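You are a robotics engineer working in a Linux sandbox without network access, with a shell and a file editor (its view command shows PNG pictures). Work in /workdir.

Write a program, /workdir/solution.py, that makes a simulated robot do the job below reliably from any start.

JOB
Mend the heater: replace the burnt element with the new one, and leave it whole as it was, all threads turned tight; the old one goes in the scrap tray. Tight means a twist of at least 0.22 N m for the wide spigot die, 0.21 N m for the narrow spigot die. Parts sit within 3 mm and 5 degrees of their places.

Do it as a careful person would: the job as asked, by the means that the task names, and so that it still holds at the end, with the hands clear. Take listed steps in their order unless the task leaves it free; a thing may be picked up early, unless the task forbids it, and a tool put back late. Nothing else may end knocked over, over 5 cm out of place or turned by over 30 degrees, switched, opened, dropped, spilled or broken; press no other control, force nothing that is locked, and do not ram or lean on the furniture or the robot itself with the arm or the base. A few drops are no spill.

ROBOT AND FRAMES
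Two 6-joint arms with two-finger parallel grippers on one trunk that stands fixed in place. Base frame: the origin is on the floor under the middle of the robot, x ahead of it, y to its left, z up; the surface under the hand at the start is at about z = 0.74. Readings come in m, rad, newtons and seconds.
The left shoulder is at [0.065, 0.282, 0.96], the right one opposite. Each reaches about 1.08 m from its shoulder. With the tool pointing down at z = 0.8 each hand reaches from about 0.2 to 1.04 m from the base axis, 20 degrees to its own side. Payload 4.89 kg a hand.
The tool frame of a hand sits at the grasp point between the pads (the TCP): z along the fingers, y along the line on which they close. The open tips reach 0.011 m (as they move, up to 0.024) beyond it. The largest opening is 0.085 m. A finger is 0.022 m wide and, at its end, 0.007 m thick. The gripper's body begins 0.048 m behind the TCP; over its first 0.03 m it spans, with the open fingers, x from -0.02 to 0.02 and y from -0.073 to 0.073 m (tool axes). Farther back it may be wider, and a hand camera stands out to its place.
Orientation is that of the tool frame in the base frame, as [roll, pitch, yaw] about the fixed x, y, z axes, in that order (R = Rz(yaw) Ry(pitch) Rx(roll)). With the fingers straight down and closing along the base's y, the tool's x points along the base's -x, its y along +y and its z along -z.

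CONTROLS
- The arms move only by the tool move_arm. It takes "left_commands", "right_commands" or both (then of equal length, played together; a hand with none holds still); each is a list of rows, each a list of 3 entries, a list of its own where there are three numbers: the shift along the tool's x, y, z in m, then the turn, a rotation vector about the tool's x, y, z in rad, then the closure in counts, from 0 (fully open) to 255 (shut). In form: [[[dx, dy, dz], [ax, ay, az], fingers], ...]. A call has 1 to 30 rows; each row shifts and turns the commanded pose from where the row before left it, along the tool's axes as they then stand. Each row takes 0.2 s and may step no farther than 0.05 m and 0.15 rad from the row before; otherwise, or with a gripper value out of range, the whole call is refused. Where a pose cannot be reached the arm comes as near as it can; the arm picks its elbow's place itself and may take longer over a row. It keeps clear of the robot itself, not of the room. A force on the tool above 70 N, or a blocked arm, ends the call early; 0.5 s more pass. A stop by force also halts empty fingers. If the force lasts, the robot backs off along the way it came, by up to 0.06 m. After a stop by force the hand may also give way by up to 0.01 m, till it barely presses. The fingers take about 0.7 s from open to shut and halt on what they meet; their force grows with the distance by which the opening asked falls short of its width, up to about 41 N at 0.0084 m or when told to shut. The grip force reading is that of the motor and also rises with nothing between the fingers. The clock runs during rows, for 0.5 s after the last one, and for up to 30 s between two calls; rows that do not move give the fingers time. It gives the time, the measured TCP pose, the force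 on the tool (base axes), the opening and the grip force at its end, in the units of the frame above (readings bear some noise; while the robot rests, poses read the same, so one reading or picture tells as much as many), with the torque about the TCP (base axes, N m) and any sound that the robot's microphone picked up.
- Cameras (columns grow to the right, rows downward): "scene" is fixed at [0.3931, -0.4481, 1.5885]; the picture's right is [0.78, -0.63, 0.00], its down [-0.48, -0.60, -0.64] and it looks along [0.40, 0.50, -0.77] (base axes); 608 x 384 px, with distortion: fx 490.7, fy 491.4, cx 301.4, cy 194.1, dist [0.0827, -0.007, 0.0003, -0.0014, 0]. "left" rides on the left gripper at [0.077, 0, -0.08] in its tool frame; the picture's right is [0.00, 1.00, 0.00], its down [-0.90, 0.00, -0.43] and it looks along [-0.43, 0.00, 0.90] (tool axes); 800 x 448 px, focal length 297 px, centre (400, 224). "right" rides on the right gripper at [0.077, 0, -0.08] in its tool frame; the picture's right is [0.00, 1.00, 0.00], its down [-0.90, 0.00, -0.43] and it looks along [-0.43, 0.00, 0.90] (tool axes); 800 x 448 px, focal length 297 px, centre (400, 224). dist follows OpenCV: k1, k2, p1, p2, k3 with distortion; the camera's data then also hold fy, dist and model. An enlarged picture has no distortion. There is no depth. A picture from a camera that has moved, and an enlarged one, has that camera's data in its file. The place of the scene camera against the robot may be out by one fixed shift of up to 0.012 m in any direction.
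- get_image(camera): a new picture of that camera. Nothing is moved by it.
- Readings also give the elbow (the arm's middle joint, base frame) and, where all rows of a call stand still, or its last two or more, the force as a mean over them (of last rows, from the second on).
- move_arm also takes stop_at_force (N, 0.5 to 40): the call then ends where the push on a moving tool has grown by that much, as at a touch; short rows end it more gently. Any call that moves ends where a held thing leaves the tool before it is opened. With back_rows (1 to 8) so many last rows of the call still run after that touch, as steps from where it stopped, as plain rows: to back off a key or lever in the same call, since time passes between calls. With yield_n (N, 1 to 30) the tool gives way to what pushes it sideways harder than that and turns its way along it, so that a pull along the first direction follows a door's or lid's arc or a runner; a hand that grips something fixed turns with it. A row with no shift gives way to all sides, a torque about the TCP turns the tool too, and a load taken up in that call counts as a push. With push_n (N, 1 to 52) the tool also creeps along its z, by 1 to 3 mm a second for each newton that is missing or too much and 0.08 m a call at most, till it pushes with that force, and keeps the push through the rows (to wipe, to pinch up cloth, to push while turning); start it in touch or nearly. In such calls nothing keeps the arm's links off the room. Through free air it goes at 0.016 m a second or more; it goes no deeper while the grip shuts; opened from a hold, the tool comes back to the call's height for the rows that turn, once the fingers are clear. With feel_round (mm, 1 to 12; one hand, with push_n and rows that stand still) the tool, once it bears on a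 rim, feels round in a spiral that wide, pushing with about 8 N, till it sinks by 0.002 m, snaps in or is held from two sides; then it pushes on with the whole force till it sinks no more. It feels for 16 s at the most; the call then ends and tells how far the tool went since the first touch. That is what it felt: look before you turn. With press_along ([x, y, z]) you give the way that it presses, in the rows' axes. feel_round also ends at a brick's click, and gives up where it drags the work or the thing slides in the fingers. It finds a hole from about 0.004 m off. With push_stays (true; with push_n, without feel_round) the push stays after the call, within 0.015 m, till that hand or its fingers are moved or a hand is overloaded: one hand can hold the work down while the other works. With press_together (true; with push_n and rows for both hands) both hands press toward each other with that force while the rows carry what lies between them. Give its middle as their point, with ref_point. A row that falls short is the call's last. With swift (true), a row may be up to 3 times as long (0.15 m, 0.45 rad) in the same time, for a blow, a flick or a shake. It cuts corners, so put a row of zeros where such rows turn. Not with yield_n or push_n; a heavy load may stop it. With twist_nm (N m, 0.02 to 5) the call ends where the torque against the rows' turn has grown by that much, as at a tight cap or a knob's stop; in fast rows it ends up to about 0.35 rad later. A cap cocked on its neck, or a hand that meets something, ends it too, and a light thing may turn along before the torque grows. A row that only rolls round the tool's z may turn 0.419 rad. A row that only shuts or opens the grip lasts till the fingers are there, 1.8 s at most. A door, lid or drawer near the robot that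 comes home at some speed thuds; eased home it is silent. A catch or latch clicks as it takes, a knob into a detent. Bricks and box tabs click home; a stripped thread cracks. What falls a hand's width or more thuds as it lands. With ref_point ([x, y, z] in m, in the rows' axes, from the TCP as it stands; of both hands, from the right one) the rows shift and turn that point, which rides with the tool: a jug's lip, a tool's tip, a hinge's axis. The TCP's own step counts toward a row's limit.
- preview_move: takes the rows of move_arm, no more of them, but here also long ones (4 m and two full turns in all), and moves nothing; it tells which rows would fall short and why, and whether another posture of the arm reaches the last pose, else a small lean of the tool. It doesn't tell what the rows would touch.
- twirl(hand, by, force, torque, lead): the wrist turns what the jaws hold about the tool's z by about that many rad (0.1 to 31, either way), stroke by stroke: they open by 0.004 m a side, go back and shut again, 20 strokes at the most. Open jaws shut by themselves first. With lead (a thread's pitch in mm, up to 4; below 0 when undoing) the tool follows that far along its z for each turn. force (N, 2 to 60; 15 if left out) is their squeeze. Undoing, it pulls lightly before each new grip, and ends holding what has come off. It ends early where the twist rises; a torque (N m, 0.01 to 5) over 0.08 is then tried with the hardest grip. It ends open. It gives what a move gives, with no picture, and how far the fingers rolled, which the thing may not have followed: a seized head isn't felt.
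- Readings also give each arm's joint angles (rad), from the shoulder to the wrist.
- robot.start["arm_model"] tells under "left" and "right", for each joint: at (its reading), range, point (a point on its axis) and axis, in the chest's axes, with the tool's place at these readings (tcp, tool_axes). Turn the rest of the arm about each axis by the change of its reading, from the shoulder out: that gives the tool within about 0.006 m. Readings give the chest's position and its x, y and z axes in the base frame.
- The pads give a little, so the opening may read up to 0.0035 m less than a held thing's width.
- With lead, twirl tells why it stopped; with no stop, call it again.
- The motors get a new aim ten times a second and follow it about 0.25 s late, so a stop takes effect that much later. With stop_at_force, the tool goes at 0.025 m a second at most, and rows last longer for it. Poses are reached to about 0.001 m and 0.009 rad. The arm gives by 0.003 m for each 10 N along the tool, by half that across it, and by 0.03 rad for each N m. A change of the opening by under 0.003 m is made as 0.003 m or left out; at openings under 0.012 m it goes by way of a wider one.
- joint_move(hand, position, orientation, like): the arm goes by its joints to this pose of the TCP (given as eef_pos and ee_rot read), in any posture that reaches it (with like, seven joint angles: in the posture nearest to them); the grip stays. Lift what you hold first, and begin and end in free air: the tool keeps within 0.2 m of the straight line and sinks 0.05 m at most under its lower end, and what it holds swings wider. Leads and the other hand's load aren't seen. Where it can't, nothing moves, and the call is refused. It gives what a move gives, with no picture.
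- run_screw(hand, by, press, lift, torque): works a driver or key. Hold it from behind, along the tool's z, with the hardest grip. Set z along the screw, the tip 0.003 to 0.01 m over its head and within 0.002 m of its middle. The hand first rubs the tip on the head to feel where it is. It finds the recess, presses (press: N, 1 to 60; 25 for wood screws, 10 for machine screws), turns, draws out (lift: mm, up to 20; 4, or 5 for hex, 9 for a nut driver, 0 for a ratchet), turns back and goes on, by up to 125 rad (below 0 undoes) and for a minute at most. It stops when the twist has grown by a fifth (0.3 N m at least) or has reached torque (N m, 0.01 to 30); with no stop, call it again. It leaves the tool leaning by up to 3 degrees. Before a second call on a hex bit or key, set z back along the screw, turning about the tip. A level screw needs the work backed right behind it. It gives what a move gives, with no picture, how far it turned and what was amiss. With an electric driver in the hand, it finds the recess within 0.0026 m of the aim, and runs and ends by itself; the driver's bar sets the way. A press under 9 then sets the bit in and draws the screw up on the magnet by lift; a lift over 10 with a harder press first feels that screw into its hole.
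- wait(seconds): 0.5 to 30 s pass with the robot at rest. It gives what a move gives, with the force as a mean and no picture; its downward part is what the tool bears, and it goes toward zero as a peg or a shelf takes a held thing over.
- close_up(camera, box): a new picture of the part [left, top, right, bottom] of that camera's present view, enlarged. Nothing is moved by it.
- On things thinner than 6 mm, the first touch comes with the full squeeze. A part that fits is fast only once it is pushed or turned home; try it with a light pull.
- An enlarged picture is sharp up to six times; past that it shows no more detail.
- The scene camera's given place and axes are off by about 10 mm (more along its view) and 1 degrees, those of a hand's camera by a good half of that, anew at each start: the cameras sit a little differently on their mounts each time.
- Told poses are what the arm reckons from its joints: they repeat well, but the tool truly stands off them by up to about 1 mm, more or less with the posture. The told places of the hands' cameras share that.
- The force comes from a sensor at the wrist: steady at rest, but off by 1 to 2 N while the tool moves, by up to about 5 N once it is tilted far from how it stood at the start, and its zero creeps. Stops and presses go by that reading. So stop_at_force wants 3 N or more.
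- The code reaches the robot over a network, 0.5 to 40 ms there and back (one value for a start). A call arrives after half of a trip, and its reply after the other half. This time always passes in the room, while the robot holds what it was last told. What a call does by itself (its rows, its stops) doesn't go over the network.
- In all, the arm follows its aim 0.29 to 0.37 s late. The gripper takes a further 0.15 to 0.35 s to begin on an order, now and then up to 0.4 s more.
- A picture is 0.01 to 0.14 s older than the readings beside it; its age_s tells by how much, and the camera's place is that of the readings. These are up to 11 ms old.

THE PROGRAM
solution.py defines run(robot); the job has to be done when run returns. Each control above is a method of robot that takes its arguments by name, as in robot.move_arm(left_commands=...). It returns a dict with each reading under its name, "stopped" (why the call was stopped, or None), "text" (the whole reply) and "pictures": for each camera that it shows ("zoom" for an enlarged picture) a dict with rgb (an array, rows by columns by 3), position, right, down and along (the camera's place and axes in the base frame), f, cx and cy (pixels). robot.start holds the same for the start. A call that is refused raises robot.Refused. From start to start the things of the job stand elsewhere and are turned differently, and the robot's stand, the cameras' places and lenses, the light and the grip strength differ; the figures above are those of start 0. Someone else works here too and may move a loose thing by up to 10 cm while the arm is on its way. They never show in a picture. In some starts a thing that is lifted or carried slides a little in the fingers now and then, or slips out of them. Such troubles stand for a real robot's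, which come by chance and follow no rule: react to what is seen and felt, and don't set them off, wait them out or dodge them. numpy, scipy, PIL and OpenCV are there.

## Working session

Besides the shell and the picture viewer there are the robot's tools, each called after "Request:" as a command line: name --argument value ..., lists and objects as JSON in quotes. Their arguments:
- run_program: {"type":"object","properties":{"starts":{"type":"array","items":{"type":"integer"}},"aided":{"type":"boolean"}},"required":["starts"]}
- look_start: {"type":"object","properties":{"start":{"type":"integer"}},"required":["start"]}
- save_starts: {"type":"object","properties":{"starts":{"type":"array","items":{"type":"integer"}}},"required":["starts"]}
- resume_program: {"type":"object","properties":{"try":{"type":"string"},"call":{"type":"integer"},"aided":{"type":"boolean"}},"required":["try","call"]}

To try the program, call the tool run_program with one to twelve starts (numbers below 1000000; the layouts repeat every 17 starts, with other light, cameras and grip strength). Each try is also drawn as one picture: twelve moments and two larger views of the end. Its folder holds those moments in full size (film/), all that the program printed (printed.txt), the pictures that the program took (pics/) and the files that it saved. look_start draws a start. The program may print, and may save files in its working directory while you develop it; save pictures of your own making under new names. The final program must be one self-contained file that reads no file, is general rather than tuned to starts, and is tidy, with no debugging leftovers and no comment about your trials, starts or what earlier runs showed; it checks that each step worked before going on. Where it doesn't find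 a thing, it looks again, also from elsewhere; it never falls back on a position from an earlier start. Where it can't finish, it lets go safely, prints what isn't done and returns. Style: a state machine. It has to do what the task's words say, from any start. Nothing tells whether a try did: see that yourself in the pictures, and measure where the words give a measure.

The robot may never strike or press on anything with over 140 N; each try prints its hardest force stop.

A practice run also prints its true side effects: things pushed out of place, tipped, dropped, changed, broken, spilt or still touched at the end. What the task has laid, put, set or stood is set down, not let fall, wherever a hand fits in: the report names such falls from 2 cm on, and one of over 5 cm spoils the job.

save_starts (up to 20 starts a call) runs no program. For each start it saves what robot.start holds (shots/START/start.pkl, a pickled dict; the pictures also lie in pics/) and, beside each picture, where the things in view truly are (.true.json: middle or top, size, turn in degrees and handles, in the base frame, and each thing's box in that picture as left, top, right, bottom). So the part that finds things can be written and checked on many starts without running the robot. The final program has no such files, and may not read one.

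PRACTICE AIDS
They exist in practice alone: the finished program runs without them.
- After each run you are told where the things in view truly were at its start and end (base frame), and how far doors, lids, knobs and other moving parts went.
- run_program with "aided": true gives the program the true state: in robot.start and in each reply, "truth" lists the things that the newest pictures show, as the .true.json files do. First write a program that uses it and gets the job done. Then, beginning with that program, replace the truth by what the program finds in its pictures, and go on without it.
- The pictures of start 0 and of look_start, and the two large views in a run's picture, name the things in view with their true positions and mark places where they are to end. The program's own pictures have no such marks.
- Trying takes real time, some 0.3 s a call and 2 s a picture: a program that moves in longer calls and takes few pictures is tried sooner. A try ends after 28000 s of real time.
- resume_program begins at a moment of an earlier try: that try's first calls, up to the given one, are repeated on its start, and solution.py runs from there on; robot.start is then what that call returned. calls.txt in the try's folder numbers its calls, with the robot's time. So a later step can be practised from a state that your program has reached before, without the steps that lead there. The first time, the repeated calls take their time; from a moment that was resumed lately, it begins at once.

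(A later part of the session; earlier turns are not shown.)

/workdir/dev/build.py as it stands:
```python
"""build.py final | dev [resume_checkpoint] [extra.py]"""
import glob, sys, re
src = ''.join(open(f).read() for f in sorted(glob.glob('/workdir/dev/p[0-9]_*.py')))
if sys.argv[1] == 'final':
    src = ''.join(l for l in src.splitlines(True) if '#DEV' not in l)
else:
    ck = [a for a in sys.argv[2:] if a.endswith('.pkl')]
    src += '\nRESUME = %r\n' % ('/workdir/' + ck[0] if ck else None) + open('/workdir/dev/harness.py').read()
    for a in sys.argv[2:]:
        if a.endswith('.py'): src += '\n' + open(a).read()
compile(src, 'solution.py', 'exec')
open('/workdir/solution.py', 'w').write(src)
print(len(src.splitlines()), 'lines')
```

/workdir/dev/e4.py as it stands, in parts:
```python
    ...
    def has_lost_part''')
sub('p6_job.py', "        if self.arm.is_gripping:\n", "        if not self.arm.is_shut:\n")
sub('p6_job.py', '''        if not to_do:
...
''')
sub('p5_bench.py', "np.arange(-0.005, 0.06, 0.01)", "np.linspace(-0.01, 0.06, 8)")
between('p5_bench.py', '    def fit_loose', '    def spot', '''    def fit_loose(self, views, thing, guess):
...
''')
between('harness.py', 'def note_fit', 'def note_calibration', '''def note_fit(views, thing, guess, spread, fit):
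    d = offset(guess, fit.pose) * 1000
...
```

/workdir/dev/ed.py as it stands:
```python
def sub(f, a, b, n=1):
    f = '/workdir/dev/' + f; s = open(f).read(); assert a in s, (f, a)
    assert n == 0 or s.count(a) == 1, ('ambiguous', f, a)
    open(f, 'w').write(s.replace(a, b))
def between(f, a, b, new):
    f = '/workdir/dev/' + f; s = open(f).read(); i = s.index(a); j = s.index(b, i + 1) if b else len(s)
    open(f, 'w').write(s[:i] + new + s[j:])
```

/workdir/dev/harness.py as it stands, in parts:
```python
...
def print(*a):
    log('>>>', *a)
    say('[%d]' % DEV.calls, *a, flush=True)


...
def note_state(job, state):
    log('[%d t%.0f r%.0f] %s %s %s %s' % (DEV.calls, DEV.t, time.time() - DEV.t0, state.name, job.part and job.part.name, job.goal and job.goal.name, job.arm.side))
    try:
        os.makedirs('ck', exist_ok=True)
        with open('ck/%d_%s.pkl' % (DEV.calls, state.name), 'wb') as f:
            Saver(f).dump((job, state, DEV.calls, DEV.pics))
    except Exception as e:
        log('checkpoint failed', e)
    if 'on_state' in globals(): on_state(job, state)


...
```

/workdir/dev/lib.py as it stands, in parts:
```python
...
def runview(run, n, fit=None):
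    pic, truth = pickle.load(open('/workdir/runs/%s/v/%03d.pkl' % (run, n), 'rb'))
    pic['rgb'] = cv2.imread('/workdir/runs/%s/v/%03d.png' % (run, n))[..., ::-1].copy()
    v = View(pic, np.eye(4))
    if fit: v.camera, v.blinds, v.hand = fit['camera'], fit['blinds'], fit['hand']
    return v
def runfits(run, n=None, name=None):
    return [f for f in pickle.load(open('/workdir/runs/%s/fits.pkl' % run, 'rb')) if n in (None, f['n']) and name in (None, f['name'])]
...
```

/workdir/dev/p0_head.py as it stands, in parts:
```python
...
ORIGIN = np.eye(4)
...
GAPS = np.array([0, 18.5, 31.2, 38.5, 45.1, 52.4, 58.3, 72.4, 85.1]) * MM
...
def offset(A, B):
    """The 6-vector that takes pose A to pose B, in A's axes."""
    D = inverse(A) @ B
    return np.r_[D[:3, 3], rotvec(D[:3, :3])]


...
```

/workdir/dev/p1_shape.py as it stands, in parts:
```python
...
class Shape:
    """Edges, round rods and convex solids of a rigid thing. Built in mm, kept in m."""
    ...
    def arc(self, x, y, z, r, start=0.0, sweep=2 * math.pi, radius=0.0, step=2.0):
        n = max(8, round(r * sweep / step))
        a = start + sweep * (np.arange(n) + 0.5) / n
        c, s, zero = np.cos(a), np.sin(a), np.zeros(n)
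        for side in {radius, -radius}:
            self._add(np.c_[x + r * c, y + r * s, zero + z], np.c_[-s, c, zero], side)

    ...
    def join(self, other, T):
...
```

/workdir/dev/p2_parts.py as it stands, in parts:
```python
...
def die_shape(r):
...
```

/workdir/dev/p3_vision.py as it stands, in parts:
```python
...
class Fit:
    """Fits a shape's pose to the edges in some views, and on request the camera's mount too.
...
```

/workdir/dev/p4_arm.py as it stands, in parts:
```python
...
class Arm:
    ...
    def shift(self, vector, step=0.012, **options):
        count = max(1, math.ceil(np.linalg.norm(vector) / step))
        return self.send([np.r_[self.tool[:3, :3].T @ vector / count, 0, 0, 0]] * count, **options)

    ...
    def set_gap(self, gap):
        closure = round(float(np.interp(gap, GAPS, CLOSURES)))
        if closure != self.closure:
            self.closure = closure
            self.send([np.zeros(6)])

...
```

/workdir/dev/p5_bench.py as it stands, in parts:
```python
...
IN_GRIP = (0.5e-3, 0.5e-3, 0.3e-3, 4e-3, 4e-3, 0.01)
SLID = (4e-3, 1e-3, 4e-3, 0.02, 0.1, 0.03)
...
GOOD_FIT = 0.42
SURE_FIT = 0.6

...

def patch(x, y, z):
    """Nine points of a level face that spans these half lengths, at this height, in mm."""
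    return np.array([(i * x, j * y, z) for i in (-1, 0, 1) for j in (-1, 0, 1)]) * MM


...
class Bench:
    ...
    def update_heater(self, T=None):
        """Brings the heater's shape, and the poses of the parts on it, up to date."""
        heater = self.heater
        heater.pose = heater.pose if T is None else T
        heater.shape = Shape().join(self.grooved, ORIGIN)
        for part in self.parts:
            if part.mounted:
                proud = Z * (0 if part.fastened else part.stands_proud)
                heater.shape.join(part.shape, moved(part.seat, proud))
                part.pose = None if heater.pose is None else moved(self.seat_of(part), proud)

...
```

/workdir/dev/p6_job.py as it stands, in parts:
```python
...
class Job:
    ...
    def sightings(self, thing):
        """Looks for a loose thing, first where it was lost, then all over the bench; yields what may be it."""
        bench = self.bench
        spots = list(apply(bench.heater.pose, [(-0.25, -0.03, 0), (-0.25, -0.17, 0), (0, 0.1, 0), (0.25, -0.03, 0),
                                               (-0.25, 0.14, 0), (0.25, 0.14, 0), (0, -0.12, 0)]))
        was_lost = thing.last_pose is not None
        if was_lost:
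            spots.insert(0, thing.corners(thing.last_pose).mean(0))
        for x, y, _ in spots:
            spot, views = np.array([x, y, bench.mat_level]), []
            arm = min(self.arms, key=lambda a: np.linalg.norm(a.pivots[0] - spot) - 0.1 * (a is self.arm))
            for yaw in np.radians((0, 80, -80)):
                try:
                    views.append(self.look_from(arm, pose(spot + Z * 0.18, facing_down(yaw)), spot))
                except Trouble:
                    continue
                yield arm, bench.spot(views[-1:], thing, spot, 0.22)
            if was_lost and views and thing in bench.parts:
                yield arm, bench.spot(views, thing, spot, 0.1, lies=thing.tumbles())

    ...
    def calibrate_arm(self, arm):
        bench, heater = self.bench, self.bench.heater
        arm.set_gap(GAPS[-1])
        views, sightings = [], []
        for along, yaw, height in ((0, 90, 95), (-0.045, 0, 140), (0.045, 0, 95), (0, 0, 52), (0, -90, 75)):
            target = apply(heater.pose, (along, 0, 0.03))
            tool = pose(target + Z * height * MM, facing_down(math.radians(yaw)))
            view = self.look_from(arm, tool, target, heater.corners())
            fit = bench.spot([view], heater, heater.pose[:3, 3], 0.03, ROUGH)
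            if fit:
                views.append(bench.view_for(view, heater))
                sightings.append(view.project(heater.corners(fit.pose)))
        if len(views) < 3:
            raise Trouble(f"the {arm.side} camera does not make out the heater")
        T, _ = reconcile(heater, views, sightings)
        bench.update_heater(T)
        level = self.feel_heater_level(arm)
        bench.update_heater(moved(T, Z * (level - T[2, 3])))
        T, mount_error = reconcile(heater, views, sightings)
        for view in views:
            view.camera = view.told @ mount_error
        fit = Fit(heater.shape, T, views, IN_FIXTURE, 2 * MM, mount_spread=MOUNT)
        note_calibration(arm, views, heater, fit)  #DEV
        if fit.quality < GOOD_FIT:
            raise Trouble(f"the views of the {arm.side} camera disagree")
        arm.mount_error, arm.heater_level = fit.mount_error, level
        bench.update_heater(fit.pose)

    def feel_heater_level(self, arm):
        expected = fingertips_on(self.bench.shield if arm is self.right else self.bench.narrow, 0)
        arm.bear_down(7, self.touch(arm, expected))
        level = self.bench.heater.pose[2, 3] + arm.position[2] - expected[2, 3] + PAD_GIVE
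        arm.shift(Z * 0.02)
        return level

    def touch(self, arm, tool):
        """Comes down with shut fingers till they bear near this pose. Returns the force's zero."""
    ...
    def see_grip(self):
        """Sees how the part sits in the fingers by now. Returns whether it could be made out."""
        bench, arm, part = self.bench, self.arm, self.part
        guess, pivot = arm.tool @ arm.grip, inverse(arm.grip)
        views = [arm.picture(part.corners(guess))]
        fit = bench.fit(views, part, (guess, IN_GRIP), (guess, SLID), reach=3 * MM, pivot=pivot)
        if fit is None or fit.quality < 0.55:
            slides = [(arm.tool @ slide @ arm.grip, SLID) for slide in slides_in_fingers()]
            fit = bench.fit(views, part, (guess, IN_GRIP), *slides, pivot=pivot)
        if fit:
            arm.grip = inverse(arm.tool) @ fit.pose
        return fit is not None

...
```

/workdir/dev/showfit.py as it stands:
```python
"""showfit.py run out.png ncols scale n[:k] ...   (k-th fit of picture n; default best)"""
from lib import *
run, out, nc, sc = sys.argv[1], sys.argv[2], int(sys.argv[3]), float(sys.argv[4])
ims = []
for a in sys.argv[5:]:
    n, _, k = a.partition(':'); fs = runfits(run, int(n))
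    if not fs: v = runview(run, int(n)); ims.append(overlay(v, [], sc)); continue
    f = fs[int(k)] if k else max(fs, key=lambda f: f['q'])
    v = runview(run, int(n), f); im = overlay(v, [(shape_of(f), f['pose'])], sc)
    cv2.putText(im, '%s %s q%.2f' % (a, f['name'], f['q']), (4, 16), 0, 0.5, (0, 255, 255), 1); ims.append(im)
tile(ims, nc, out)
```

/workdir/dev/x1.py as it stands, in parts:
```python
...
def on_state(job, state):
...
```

```bash
cd /workdir; sed -n 60,200p runs/015_start2/log.txt | awk '{ if ($1=="fit") { q=substr($0, index($0," q")+2,4); if (q+0>0.25) print } else print }' | cut -c1-170 | head -60
```

```text
      fit p18 new element   LEVEL      q0.49 s1.00 (797.6 -204.0 750.1 | 0.0 -0.0 -56.5) d=[ 3.1 -2.2  0.1  0.  -0.2 29.2] col=[233 235 232]
      fit p18 new element   ASKEW      q0.54 s1.00 (796.4 -203.3 750.3 | -3.0 3.0 -54.0) d=[  1.9  -2.9   0.3 -53.9  50.6  74.7] col=[234 235 233]
      fit p19,20 new element   LEVEL      q0.43 s0.85 (795.4 -204.0 749.8 | 0.0 0.0 -54.9) d=[-1.1 -1.8 -0.2  0.   0.2 27.7] col=[213 215 213]
      fit p19,20 new element   ASKEW      q0.53 s0.85 (794.1 -204.2 750.5 | -4.8 4.1 -53.5) d=[ -1.8  -3.    0.4 -85.4  69.8  55.8] col=[213 214 213]
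      fit p21 new element   LEVEL      q0.40 s1.00 (796.8 -205.6 750.0 | -0.0 0.0 -55.0) d=[-0.5 -0.9 -0.  -0.   0.1  9.4] col=[229 232 227]
      fit p21 new element   ASKEW      q0.53 s1.00 (794.2 -206.1 751.7 | -7.9 1.3 -55.2) d=[  -1.6   -3.3    1.7 -137.3   22.5    7.5] col=[228 231 228]
      fit p21 new element   LEVEL      q0.30 s1.00 (787.4 -193.6 749.9 | -0.0 0.0 -54.0) d=[-2.9 -1.  -0.1 -0.   0.1 26.7] col=[140 143 141]
      fit p22,23 new element   LEVEL      q0.43 s0.93 (796.4 -205.9 750.1 | -0.0 -0.0 -54.3) d=[ 1.1  2.   0.1 -0.1 -0.1 11.2] col=[211 213 210]
      fit p22,23 new element   ASKEW      q0.47 s0.96 (795.1 -205.4 749.6 | -3.3 3.0 -53.6) d=[-0.   1.5 -1.9 78.1 26.8 29.3] col=[210 212 209]
      fit p24 new element   LEVEL      q0.47 s1.00 (797.6 -205.1 749.9 | -0.0 0.0 -54.7) d=[ 4.5 -0.9 -0.1 -0.1  0.2 13.4] col=[201 202 196]
      fit p24 new element   ASKEW      q0.53 s1.00 (796.1 -205.1 751.3 | -2.9 3.0 -53.5) d=[  3.5  -2.1   1.3 -51.7  51.5  35.4] col=[199 201 194]
      fit p24 new element   LEVEL      q0.27 s0.37 (834.0 -150.0 750.0 | -0.0 0.0 2.1) d=[  0.1   1.4   0.   -0.    0.  107.1] col=[156 157 154]
      fit p25,26 new element   LEVEL      q0.47 s0.98 (796.3 -206.0 750.3 | 0.0 0.0 -54.9) d=[-0.1 -1.5  0.3  0.1  0.2 -3.8] col=[207 208 204]
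      fit p25,26 new element   ASKEW      q0.54 s0.97 (794.6 -206.1 752.1 | -5.2 3.6 -53.2) d=[ -0.9  -3.    2.1 -92.   60.6  29. ] col=[207 210 205]
      fit p27 new element   LEVEL      q0.42 s1.00 (799.0 -203.1 750.1 | 0.0 -0.0 -55.5) d=[ 2.   2.6  0.1  0.  -0.  -0.6] col=[197 199 195]
      fit p27 new element   ASKEW      q0.51 s1.00 (795.4 -203.8 750.1 | -3.4 4.0 -53.5) d=[  0.5  -0.8   0.1 -59.9  68.   37.6] col=[198 199 195]
      fit p27 new element   ASKEW      q0.37 s1.00 (787.2 -185.0 750.7 | 1.5 13.3 -54.2) d=[ -2.   -1.9   0.7  18.5 232.4  65.6] col=[105 112 118]
      fit p28,29 new element   LEVEL      q0.47 s0.88 (795.2 -203.9 749.6 | -0.0 0.0 -54.9) d=[  0.   -0.2  -0.4   0.    0.3 -28.5] col=[227 231 228]
      fit p28,29 new element   ASKEW      q0.51 s0.88 (794.3 -204.4 750.8 | -5.1 4.2 -54.0) d=[ -0.3  -1.3   0.6 -30.    4.4 -10. ] col=[227 230 227]
      fit p30 new element   LEVEL      q0.55 s0.77 (796.6 -205.9 750.0 | -0.0 -0.0 -53.0) d=[ 2.9  1.2  0.  -0.  -0.  -4.5] col=[196 196 190]
      fit p30 new element   ASKEW      q0.58 s0.78 (795.3 -204.6 752.8 | -2.8 3.1 -53.2) d=[  1.1   1.1   2.8 -48.   53.4  -6.2] col=[196 196 191]
      fit p31,32 new element   LEVEL      q0.41 s0.92 (796.3 -205.9 750.2 | -0.0 -0.0 -54.1) d=[ -0.2  -0.2   0.2  -0.1  -0.2 -19.1] col=[217 219 218]
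      fit p31,32 new element   ASKEW      q0.43 s0.91 (795.8 -207.1 750.7 | -4.3 -1.9 -52.9) d=[  0.5  -1.2   0.6 -75.5 -33.8   1.2] col=[217 220 217]
      fit p38 new element   LEVEL      q0.28 s0.67 (802.5 246.7 749.9 | 0.0 -0.0 2.7) d=[ -2.9   6.2  -0.1   0.   -0.  -23.5] col=[80 82 79]
      fit p38 new element   LEVEL      q0.27 s0.47 (846.0 257.7 750.0 | 0.0 -0.0 -102.7) d=[-1.9  0.2 -0.   0.  -0.  26.8] col=[117 116 109]
      fit p38 new element   ASKEW      q0.26 s0.47 (846.0 256.6 749.9 | 0.7 -2.0 -103.8) d=[ -0.9   0.5  -0.1  12.8 -34.2   7.1] col=[117 116 109]
```

```bash
cd /workdir/dev; python3 showfit.py 015_start2 /tmp/a.png 2 1 18 19 20 25 26 30
```

```text
(no output)
```

View /tmp/a.png

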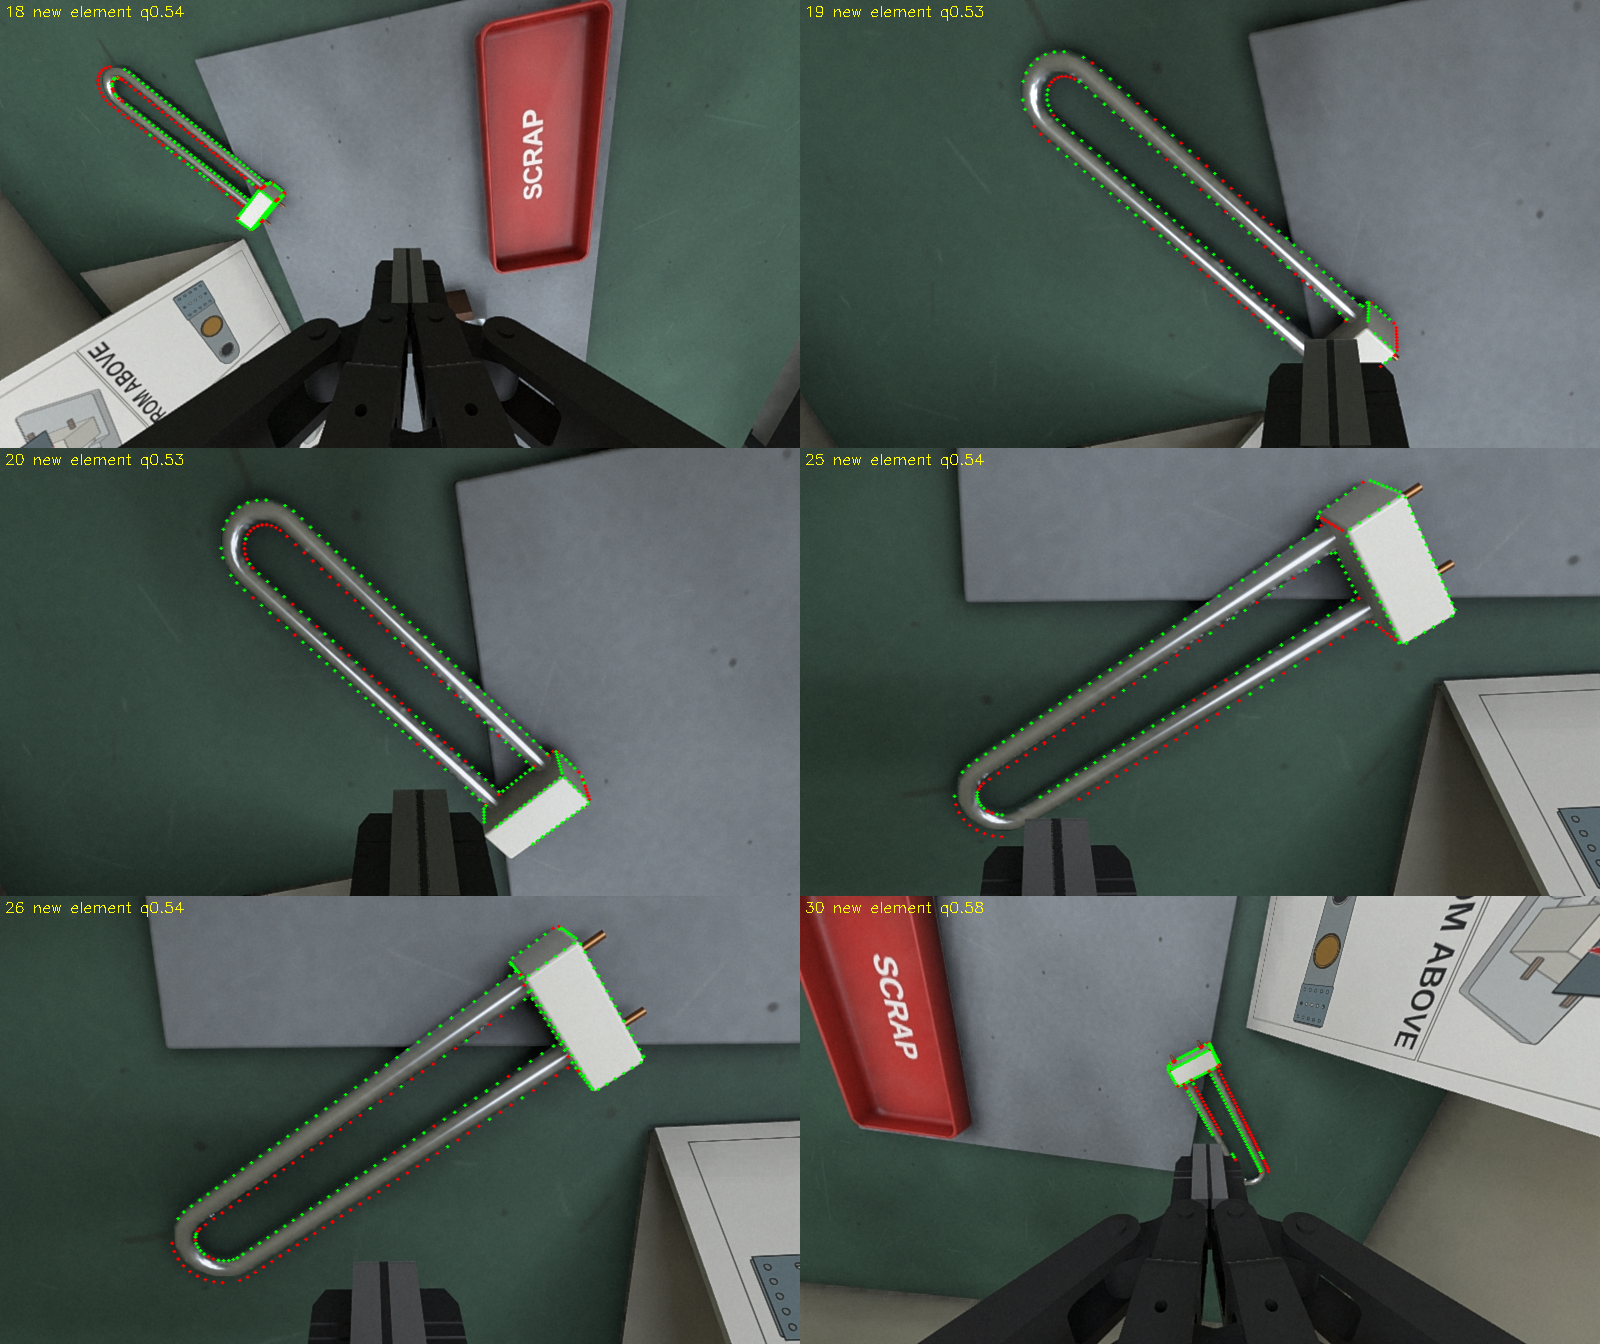

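```bash
cd /workdir/dev; python3 - <<'E'
from ed import *
sub('p5_bench.py', 'SURE_FIT = 0.6', 'SURE_FIT = 0.5')
sub('p5_bench.py', """        heater.shape = Shape().join(self.grooved, ORIGIN)
""", """        heater.shape = Shape().join(self.grooved, ORIGIN)
        heater.colour_test = is_orange if self.wide.mounted else is_any
""")
sub('p5_bench.py', """def patch(x, y, z):""", """def is_any(r, g, b):
    return True


def patch(x, y, z):""")
sub('p6_job.py', """        arm.shift(Z * 0.02)
        return level
""", """        arm.shift(Z * 0.02)
        arm.set_gap(GAPS[-1])
        return level
""")
sub('p6_job.py', """            for yaw in np.radians((0, 80, -80)):
                try:""", """            arm.set_gap(GAPS[-1])
            for yaw in np.radians((0, 80, -80)):
                try:""")
sub('harness.py', """    if 'on_state' in globals(): on_state(job, state)
""", """    if len(job.troubles) >= 8: raise SystemExit('too many troubles')
    if 'on_state' in globals(): on_state(job, state)
""")
E
cd /workdir; grep -A22 "LIFT narrow" runs/015_start12/log.txt | cut -c1-190 | head -40
```

```text
[104 t172 r211] LIFT narrow die MAT left
      free? 0.6
      truth perforated heat shield [0.885, -0.028, 0.799] -90.0 0 [0.787, 0.81]
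      truth narrow spigot die [0.883, 0.106, 0.836] -17.0 0 [0.82, 0.851]
      truth burnt element [0.884, 0.048, 0.796] -90.0 0 [0.784, 0.808]
      fit p23 narrow die    IN_GRIP    q0.52 s0.67 (883.4 107.0 818.6 | 0.0 -0.1 157.5) d=[ 1.5  0.2  0.4  0.3 -1.4 -0. ] col=[35 34 32]
      fit p23 narrow die    SLID       q0.55 s0.67 (883.4 106.9 819.3 | 0.0 -0.3 157.5) d=[ 1.4  0.3  1.1  0.2 -4.2 -0. ] col=[34 35 32]
      fit p23 narrow die    IN_GRIP    q0.52 s0.67 (883.3 107.0 818.6 | 0.0 -0.1 157.5) d=[ 1.5  0.2  0.4  0.3 -1.4 -0. ] col=[35 34 32]
      fit p23 narrow die    SLID       q0.55 s0.67 (883.4 106.9 819.3 | 0.0 -0.3 157.5) d=[ 1.4  0.3  1.1  0.2 -4.2 -0. ] col=[34 35 32]
      fit p23 narrow die    SLID       q0.27 s0.79 (881.3 107.8 808.8 | -0.0 -10.7 157.5) d=[   3.7    0.3   -2.4   -0.2 -185.6    0.1] col=[37 36 34]
      fit p23 narrow die    SLID       q0.19 s0.79 (890.4 104.7 817.8 | -0.2 -2.7 157.5) d=[  1.1  -0.4  -0.4  -3.8 -46.4  -0.2] col=[35 36 33]
      fit p23 narrow die    SLID       q0.19 s0.86 (887.2 104.9 810.7 | 0.2 -6.8 157.5) d=[   4.1    0.7   -0.4    3.  -118.3    0.4] col=[37 37 33]
      fit p23 narrow die    SLID       q0.23 s0.70 (876.2 110.2 815.8 | 0.0 -3.0 157.5) d=[  2.3   0.   -2.4   0.7 -51.4   0. ] col=[35 35 33]
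      fit p23 narrow die    SLID       q0.57 s0.70 (881.2 107.8 817.4 | 0.1 -2.2 157.5) d=[ -3.2   0.3   6.2   1.5 -37.6   0.1] col=[34 34 32]
      fit p23 narrow die    SLID       q0.55 s0.67 (883.4 106.9 819.3 | 0.0 -0.1 157.5) d=[   4.4    0.3    1.5   -0.9 -151.2   -0. ] col=[35 35 32]
      fit p23 narrow die    SLID       q0.57 s0.70 (881.3 107.8 817.5 | 0.1 -2.0 157.5) d=[   5.8    0.3    7.     1.2 -183.4    0.4] col=[35 34 32]
      fit p23 narrow die    SLID       q0.11 s0.80 (891.8 104.4 817.0 | -0.1 2.8 157.5) d=[   3.    -0.7   -1.    -2.3 -100.9   -0.2] col=[37 36 34]
      fit p23 narrow die    SLID       q0.17 s0.80 (890.3 103.8 810.5 | 0.2 4.0 157.5) d=[  4.1   0.5  -0.3   2.6 -78.8   0.3] col=[36 37 33]
      fit p23 narrow die    SLID       q0.56 s0.67 (883.5 106.9 817.6 | 0.2 6.9 157.5) d=[ -2.4   0.3  -1.2   2.  -28.7   0.1] col=[34 34 31]
      fit p23 narrow die    SLID       q0.57 s0.70 (881.3 107.8 817.4 | 0.2 -1.7 157.5) d=[  -1.     0.3    5.8    1.6 -179.3    0.5] col=[35 34 32]
      fit p23 narrow die    SLID       q0.55 s0.67 (883.4 106.9 819.3 | 0.0 -0.5 157.5) d=[ -1.6   0.3   1.1   1.2 142.6  -0. ] col=[34 35 32]
      fit p23 narrow die    SLID       q0.27 s0.79 (881.5 107.6 809.9 | 0.0 -11.3 157.5) d=[  0.    0.4  -1.5   1.1 -46.    0. ] col=[35 35 33]
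      fit p23 narrow die    SLID       q0.25 s0.84 (886.4 105.2 818.4 | 0.1 -14.5 157.5) d=[   1.8    0.7   -0.2    2.2 -102.     0.3] col=[37 36 33]
```

```bash
cd /workdir; for s in 12 2 14 4 10 0 13 15; do echo == $s; grep -E "IN_GRIP|LIFT|SET_DOWN" runs/015_start$s/log.txt | cut -c1-150 | awk '!(a[$2$3$4$5$6]++)' ; done 2>&1 | grep -E "==|IN_GRIP" | head -50; cd dev; python3 showfit.py 015_start12 /tmp/a.png 2 1 23:0 23:8 24:0 19:0
```

```text
== 12
      fit p23 narrow die    IN_GRIP    q0.52 s0.67 (883.4 107.0 818.6 | 0.0 -0.1 157.5) d=[ 1.5  0.2  0.4  0.3 -1.4 -0. ] col=[35 34 32]
      fit p24 narrow die    IN_GRIP    q0.68 s0.68 (822.9 174.9 784.9 | 0.2 0.3 0.3) d=[-0.3 -0.5 -0.1 -0.3  0.  -0.2] col=[32 30 24]
      fit p28 wide die      IN_GRIP    q0.74 s0.80 (884.9 41.2 818.3 | -0.2 0.3 153.1) d=[-0.5 -0.1 -0.3 -0.1  0.5  0. ] col=[76 61 37]
      fit p29 wide die      IN_GRIP    q0.71 s0.80 (779.6 86.5 785.0 | -0.1 -0.1 0.3) d=[ 0.4  0.   0.   0.3 -1.  -0. ] col=[70 54 24]
== 2
      fit p49 narrow die    IN_GRIP    q0.63 s0.70 (634.4 104.9 819.7 | 0.3 -0.2 152.3) d=[-1.  -0.1 -0.3 -0.8  1.   0. ] col=[42 42 43]
      fit p50 narrow die    IN_GRIP    q0.73 s0.71 (573.6 175.5 785.8 | -0.3 0.1 -0.0) d=[-0.1  0.5 -0.1 -0.  -0.1 -0.2] col=[32 31 29]
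      fit p54 wide die      IN_GRIP    q0.73 s0.79 (634.6 39.3 819.9 | 0.1 -0.1 146.9) d=[-0.4 -0.3 -0.3 -0.5 -0.2  0. ] col=[79 65 40]
      fit p55 wide die      IN_GRIP    q0.78 s0.81 (529.0 85.5 785.4 | 0.2 -0.3 -0.2) d=[ 0.   0.  -0.1  0.  -0.9 -0. ] col=[83 65 33]
== 14
      fit p33 narrow die    IN_GRIP    q0.66 s0.68 (733.9 107.0 821.3 | -0.1 -0.2 154.7) d=[-0.3 -0.1 -0.2 -0.1  0.1  0. ] col=[52 52 51]
      fit p34 narrow die    IN_GRIP    q0.61 s0.69 (718.4 190.2 786.5 | -0.1 -0.1 0.1) d=[-0.4 -0.2 -0.2 -0.3  0.1  0. ] col=[38 36 31]
      fit p38 wide die      IN_GRIP    q0.54 s0.76 (735.3 40.4 820.5 | -0.2 -0.2 149.8) d=[-1.1 -0.3 -0.3 -0.1  0.7  0.2] col=[116  97  65]
      fit p39 wide die      IN_GRIP    q0.77 s0.79 (626.8 219.5 787.0 | -0.0 0.0 0.3) d=[-0.5 -0.6 -0.2 -0.3  0.4  0.1] col=[97 74 35]
== 4
      fit p25 narrow die    IN_GRIP    q0.65 s0.66 (735.1 105.9 820.2 | 0.1 -0.0 154.9) d=[ 0.5 -0.  -0.   0.1 -0.4  0. ] col=[57 57 53]
      fit p26 narrow die    IN_GRIP    q0.62 s0.65 (674.2 173.9 785.7 | -0.2 0.1 0.3) d=[ 0.1 -0.  -0.1 -0.1 -0.6  0. ] col=[57 55 45]
      fit p30 wide die      IN_GRIP    q0.55 s0.76 (734.5 39.8 820.2 | 0.2 -0.3 149.4) d=[-0.  -0.5 -0.1 -0.8  0.8  0. ] col=[126 104  62]
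      fit p31 wide die      IN_GRIP    q0.77 s0.77 (628.7 84.6 784.8 | 0.0 -0.2 0.4) d=[-0.2  0.1 -0.  -0.  -0.8 -0. ] col=[126 100  49]
== 10
      fit p22 narrow die    IN_GRIP    q0.57 s0.65 (784.1 105.6 820.6 | -0.3 0.0 155.9) d=[-0.2  0.  -0.2 -0.2  0.3 -0. ] col=[45 44 44]
      fit p23 narrow die    IN_GRIP    q0.70 s0.66 (725.0 175.1 785.1 | -0.2 -0.2 -0.2) d=[-0.1  0.2 -0.1  0.2  0.2  0. ] col=[35 33 29]
      fit p27 wide die      IN_GRIP    q0.66 s0.77 (784.5 39.6 819.9 | -0.2 0.2 150.9) d=[-1.1 -0.4 -0.4 -0.   0.9  0. ] col=[99 83 58]
      fit p28 wide die      IN_GRIP    q0.72 s0.77 (678.7 85.6 784.3 | 0.1 -0.1 0.1) d=[-0.1 -0.  -0.2  0.4 -0.4  0. ] col=[90 68 33]
== 0
      fit p24 narrow die    IN_GRIP    q0.61 s0.69 (784.4 106.9 820.4 | -0.3 -0.0 155.8) d=[ 0.5  0.   0.1  0.1 -0.2  0. ] col=[30 30 28]
      fit p25 narrow die    IN_GRIP    q0.69 s0.69 (724.8 176.0 785.7 | 0.2 -0.1 0.2) d=[ 0.1  0.4 -0.   0.7  0.5  0. ] col=[27 26 21]
      fit p29 wide die      IN_GRIP    q0.50 s0.81 (783.8 40.1 819.9 | 0.0 -0.1 150.5) d=[-0.6 -0.4 -0.2 -0.8  0.9  0. ] col=[82 67 40]
      fit p30 wide die      IN_GRIP    q0.72 s0.78 (679.3 85.2 784.4 | -0.1 -0.2 0.3) d=[-0.   0.1  0.   0.3 -0.7  0. ] col=[71 55 23]
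== 13
      fit p31 narrow die    IN_GRIP    q0.32 s0.65 (685.2 6.3 817.7 | 0.1 0.5 146.5) d=[-0.2 -0.1 -0.1 -0.1 -0.2  0. ] col=[45 45 41]
      fit p32 narrow die    IN_GRIP    q0.67 s0.65 (624.0 74.8 784.3 | -0.2 0.0 0.4) d=[ 0.2 -0.1 -0.   0.  -0.6 -0. ] col=[41 39 32]
      fit p36 wide die      IN_GRIP    q0.39 s0.76 (685.8 -60.3 817.6 | -0.1 -0.4 141.1) d=[-0.6 -0.2 -0.2 -0.2  0.2  0.1] col=[116  92  52]
      fit p37 wide die      IN_GRIP    q0.71 s0.76 (579.9 -15.1 783.6 | 0.1 -0.5 0.0) d=[ 0.4 -0.   0.2  0.2 -1.3  0. ] col=[96 74 35]
== 15
      fit p21 narrow die    IN_GRIP    q0.56 s0.68 (635.3 54.8 821.0 | 0.4 0.5 148.2) d=[-0.1 -0.2 -0.1 -0.2 -0.   0. ] col=[50 50 48]
      fit p22 narrow die    IN_GRIP    q0.75 s0.69 (574.4 125.3 784.8 | 0.0 -0.1 -0.1) d=[ 0.7  0.   0.1  0.2 -0.8  0. ] col=[37 37 31]
      fit p26 wide die      IN_GRIP    q0.60 s0.74 (635.2 -11.0 820.4 | 0.6 -0.0 143.1) d=[-1.8  0.2 -0.5 -0.2  1.6 -0.1] col=[91 76 44]
      fit p27 wide die      IN_GRIP    q0.78 s0.76 (529.4 35.0 785.7 | 0.3 0.0 0.0) d=[ 0.2  0.   0.1 -0.4 -0.8  0. ] col=[93 72 33]
```

View /tmp/a.png

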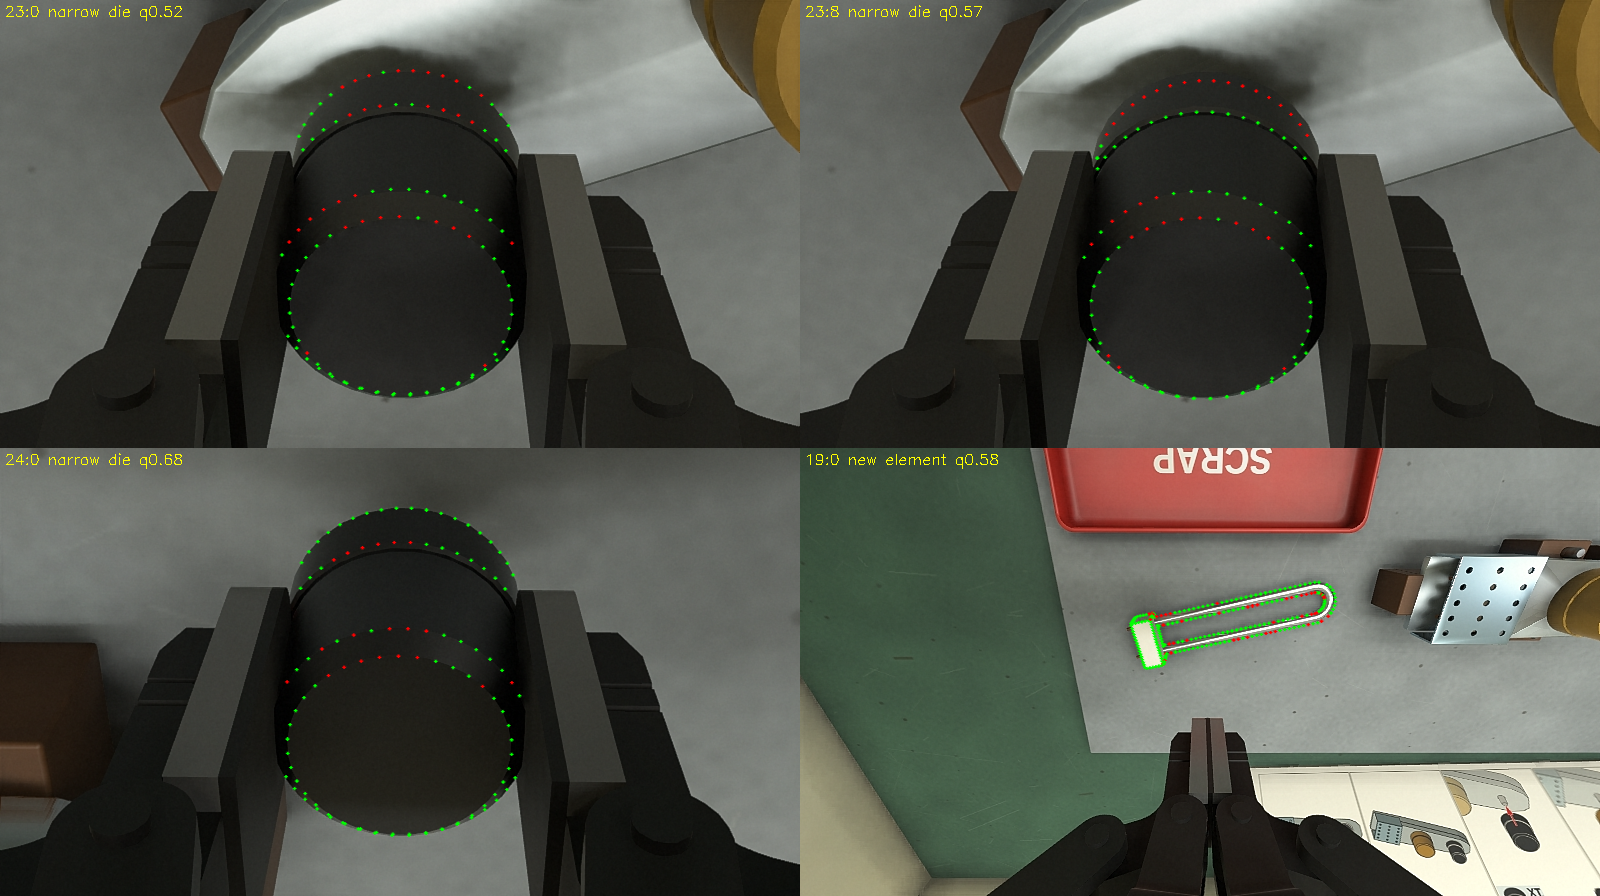

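```bash
cd /workdir/dev; python3 showfit.py 015_start13 /tmp/a.png 2 1 31:0 31 36:0 36 32:0 37:0; grep -E "fit p(31|36) " ../runs/015_start13/log.txt | cut -c1-140 | sort -k5 | awk '{print}' | sort -t q -k2 -r | head -12
```

```text
      fit p36 wide die      SLID       q0.65 s0.77 (684.9 -59.7 815.2 | 0.2 -0.1 141.1) d=[ 0.4 -0.1 -2.6  5.8  6.8  0.2] col=[116  93  51]
      fit p31 narrow die    SLID       q0.59 s0.65 (684.2 7.0 815.6 | -0.0 0.4 146.5) d=[ 1.  -0.2 -2.2 -2.1 -2.6 -0. ] col=[45 45 41]
      fit p36 wide die      IN_GRIP    q0.39 s0.76 (685.8 -60.3 817.6 | -0.1 -0.4 141.1) d=[-0.6 -0.2 -0.2 -0.2  0.2  0.1] col=[116  92  52]
      fit p31 narrow die    IN_GRIP    q0.32 s0.65 (685.2 6.3 817.7 | 0.1 0.5 146.5) d=[-0.2 -0.1 -0.1 -0.1 -0.2  0. ] col=[45 45 41]
```

View /tmp/a.png

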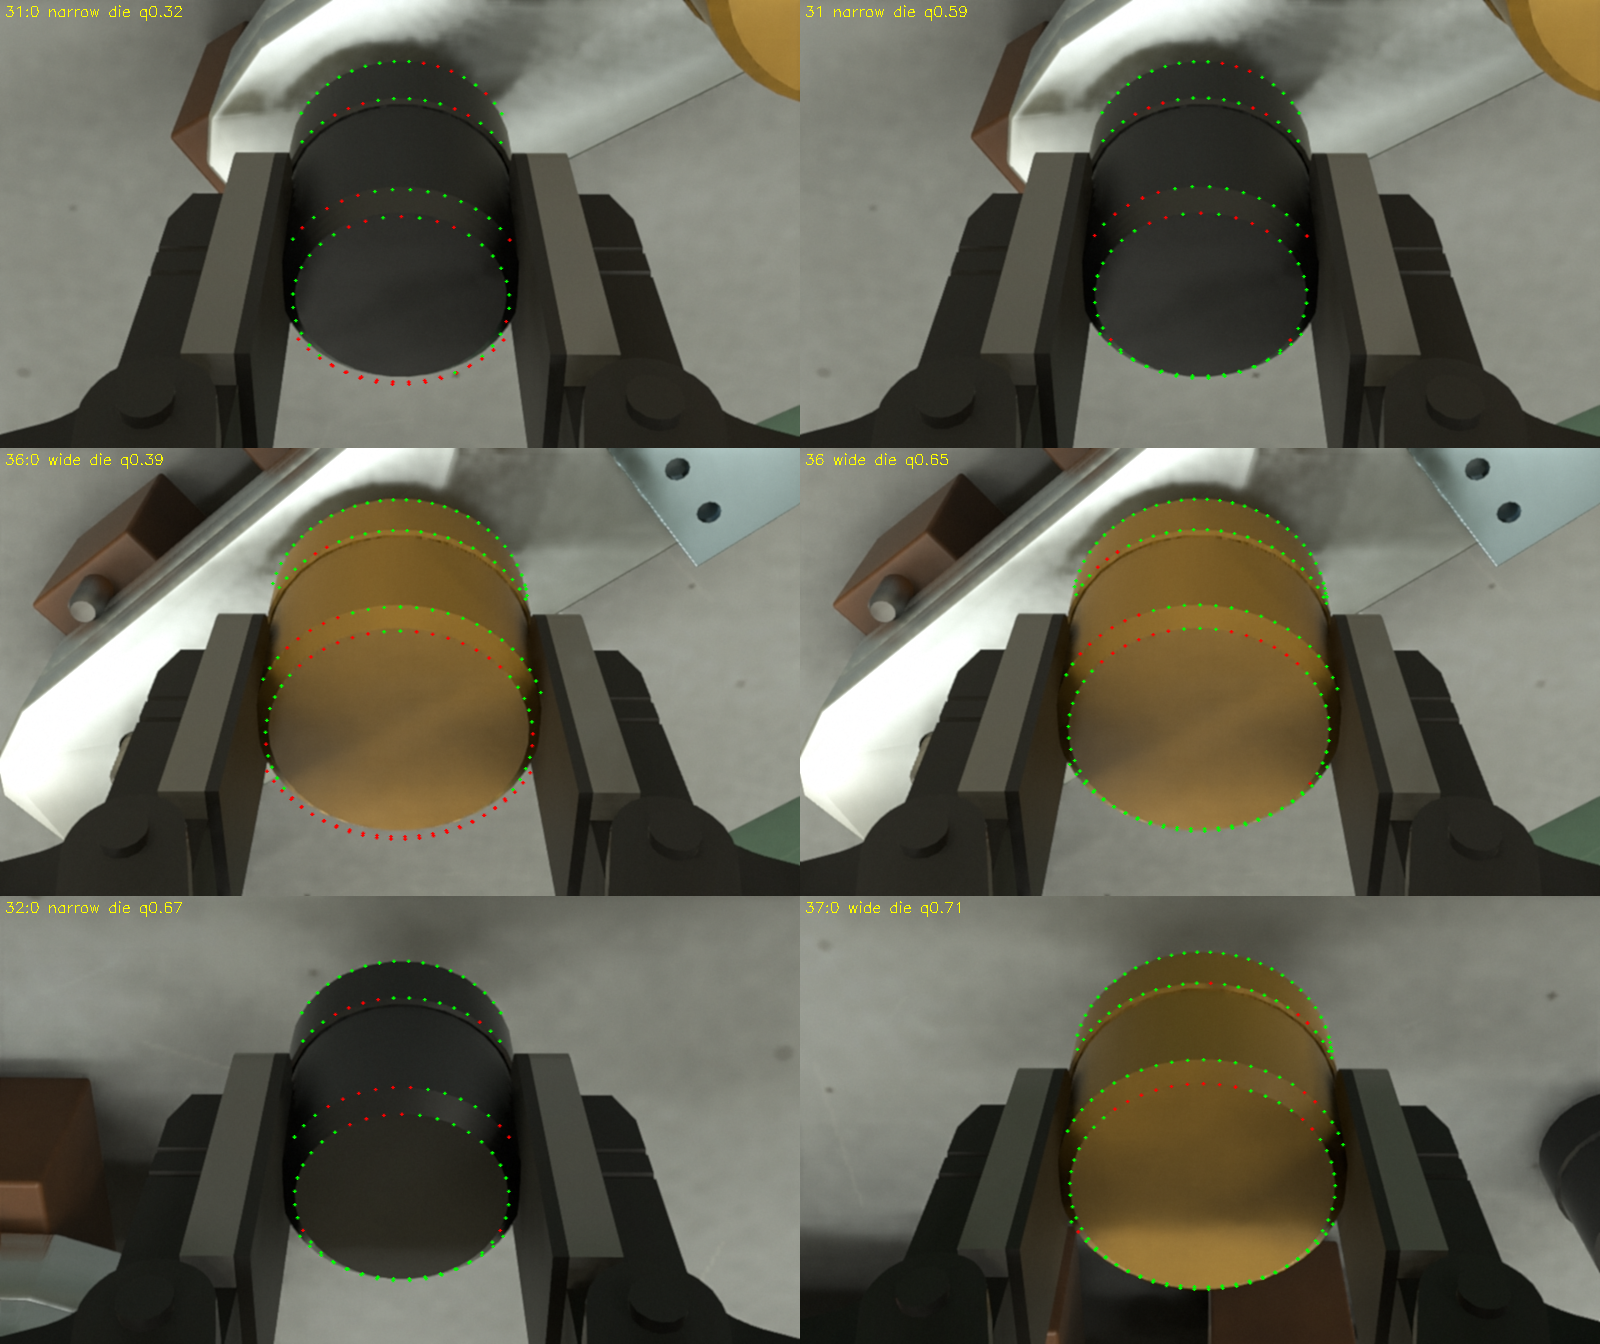

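```bash
cd /workdir/dev; cat > t5.py <<'E'
from lib import *
def variant(r, k):
    s = die_shape(r)
    if k == 1: s.arc(0, 0, 10.4, r + 0.1)
    if k == 2: s.arc(0, 0, 10.6, r + 0.0)
    return s
for run in ['015_start12', '015_start13', '015_start0', '015_start14']:
    seen = set()
    for f in runfits(run):
        if 'die' in f['name'] and f['n'] not in seen:
            seen.add(f['n'])
            best = max(runfits(run, f['n'], f['name'])[:2], key=lambda f: f['q'])
            v = runview(run, f['n'], best); r = 19.55 if 'wide' in f['name'] else 14.55
            out = []
            for k in range(3):
                fit = Fit(variant(r, k), best['pose'], [v], SLID if best['spread'] in (SLID, IN_GRIP) else best['spread'], 2e-3)
                out.append('q%.2f %s' % (fit.quality, (offset(best['pose'], fit.pose) * 1000)[[0, 1, 2, 4]].round(1)))
            print(run, f['n'], f['name'], *out)
E
python3 t5.py
```

```text
015_start12 23 narrow die q0.55 [-0.  -0.   0.   0.2] q0.60 [-0.2  0.   0.1  1.4] q0.60 [-0.1  0.   0.1  1.2]
015_start12 24 narrow die q0.68 [ 0.1 -0.  -0.1 -1.7] q0.71 [ 0.  -0.  -0.1 -1.6] q0.71 [ 0.  -0.  -0.1 -1.9]
015_start12 25 narrow die q0.77 [-0.1  0.  -0.1  1.8] q0.74 [-0.1  0.   0.   2.3] q0.74 [-0.1  0.  -0.   2. ]
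015_start12 26 narrow die q0.59 [ 0.2 -0.  -0.2  0.9] q0.60 [ 0.1  0.  -0.1  1.3] q0.60 [ 0.1 -0.  -0.1  1.2]
015_start12 28 wide die q0.74 [ 0.3 -0.  -0.7  0.4] q0.74 [ 0.2 -0.  -0.6  1. ] q0.72 [ 0.3 -0.  -0.6  0.7]
015_start12 29 wide die q0.71 [ 0.1  0.  -0.1 -3.1] q0.70 [ 0.   0.  -0.  -2.5] q0.69 [ 0.1  0.  -0.  -2.7]
015_start12 30 wide die q0.77 [-0. -0. -0.  0.] q0.73 [-0.  -0.  -0.   0.1] q0.73 [-0.  -0.  -0.   0.1]
015_start12 31 wide die q0.70 [ 0.1  0.  -0.2  0. ] q0.66 [ 0.   0.  -0.1  0.1] q0.66 [ 0.1  0.  -0.1  0.1]
015_start13 31 narrow die q0.59 [ 0.  -0.  -0.1  0.2] q0.62 [-0.  -0.  -0.   0.5] q0.62 [-0.1 -0.   0.   0.5]
015_start13 32 narrow die q0.67 [ 0.   0.  -0.   0.3] q0.68 [-0.   0.   0.   0.2] q0.68 [-0.1  0.   0.   0. ]
015_start13 33 narrow die q0.71 [ 0. -0.  0.  0.] q0.68 [ 0.  -0.   0.1  0. ] q0.66 [ 0.  -0.   0.1  0. ]
015_start13 34 narrow die q0.59 [-0.  0. -0.  0.] q0.55 [-0.1  0.  -0.   0. ] q0.55 [-0.  0. -0.  0.]
015_start13 36 wide die q0.65 [ 0.   0.  -0.1 -0. ] q0.67 [-0.   0.  -0.   0.5] q0.63 [-0.   0.  -0.   0.4]
015_start13 37 wide die q0.71 [ 0.  0. -0. -0.] q0.70 [-0.1  0.   0.1  0.3] q0.66 [-0.   0.   0.   0.1]
015_start13 38 wide die q0.73 [ 0.1 -0.  -0.1 -0.2] q0.69 [ 0.  -0.  -0.1  0.7] q0.66 [ 0.  -0.  -0.1  0.5]
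015_start13 39 wide die q0.63 [ 0.   0.  -0.  -0.3] q0.61 [-0.   0.   0.   0.4] q0.59 [-0.   0.  -0.   0.2]
015_start0 24 narrow die q0.61 [ 0.1  0.  -0.2  8.2] q0.63 [ 0.   0.  -0.2  8.3] q0.61 [ 0.   0.  -0.2  8.1]
015_start0 25 narrow die q0.68 [ 0.1  0.1 -0.4 10.3] q0.70 [ 0.   0.1 -0.4 10.3] q0.71 [ 0.   0.1 -0.4 10.2]
015_start0 26 narrow die q0.74 [-0.1  0.1  0.   0.2] q0.69 [-0.2  0.1  0.1  0.2] q0.69 [-0.2  0.1  0.   0.2]
015_start0 27 narrow die q0.58 [ 0.1 -0.1  0.2  0.2] q0.56 [ 0.  -0.1  0.2  0.2] q0.57 [ 0.  -0.1  0.2  0.2]
015_start0 29 wide die q0.69 [ 0.  -0.  -0.   0.2] q0.69 [-0.1 -0.   0.   0.5] q0.69 [-0.  -0.   0.   0.3]
015_start0 30 wide die q0.72 [-0.  0.  0. -0.] q0.71 [-0.1  0.   0.1  0.6] q0.69 [-0.   0.   0.   0.2]
015_start0 31 wide die q0.73 [ 0.2 -0.2 -0.4 -1.5] q0.68 [ 0.2 -0.2 -0.3 -0.6] q0.66 [ 0.2 -0.2 -0.4 -1.1]
015_start0 32 wide die q0.66 [ 0.1  0.1 -0.4 -0.7] q0.63 [ 0.1  0.1 -0.3  0.1] q0.63 [ 0.1  0.1 -0.4 -0.2]
015_start14 33 narrow die q0.70 [ 0.  -0.  -0.   0.2] q0.73 [-0.1  0.   0.   0.7] q0.72 [-0.1  0.   0.   0.8]
015_start14 34 narrow die q0.73 [ 0.1  0.  -0.1  0.8] q0.75 [-0.   0.  -0.   1.1] q0.75 [-0.   0.  -0.   0.9]
015_start14 35 narrow die q0.75 [ 0.2 -0.2 -0.5  1.4] q0.74 [ 0.2 -0.1 -0.4  1.5] q0.70 [ 0.2 -0.1 -0.4  1.4]
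015_start14 36 narrow die q0.64 [ 0.2  0.1 -0.5  1.7] q0.65 [ 0.1  0.1 -0.4  2.1] q0.64 [ 0.1  0.  -0.4  1.9]
015_start14 38 wide die q0.70 [ 0.   0.  -0.  -0.1] q0.70 [-0.1  0.   0.   0.5] q0.68 [-0.   0.   0.   0.4]
015_start14 39 wide die q0.80 [ 0.   0.  -0.  -0.1] q0.77 [-0.1  0.   0.1  0.4] q0.75 [-0.   0.   0.   0.3]
015_start14 40 wide die q0.78 [-0.1  0.1  0.  -0. ] q0.72 [-0.1  0.1  0.1  0. ] q0.69 [-0.1  0.1  0.1  0. ]
015_start14 41 wide die q0.72 [ 0.  -0.1  0.  -0. ] q0.68 [-0.  -0.1  0.1  0. ] q0.69 [ 0. -0.  0.  0.]
```

```bash
cd /workdir/dev; python3 - <<'E'
from ed import *
sub('p6_job.py', 'fit.quality < 0.55', 'fit.quality < SURE_FIT')
E
cd ..; python3 dev/build.py dev
```

```text
1982 lines
```

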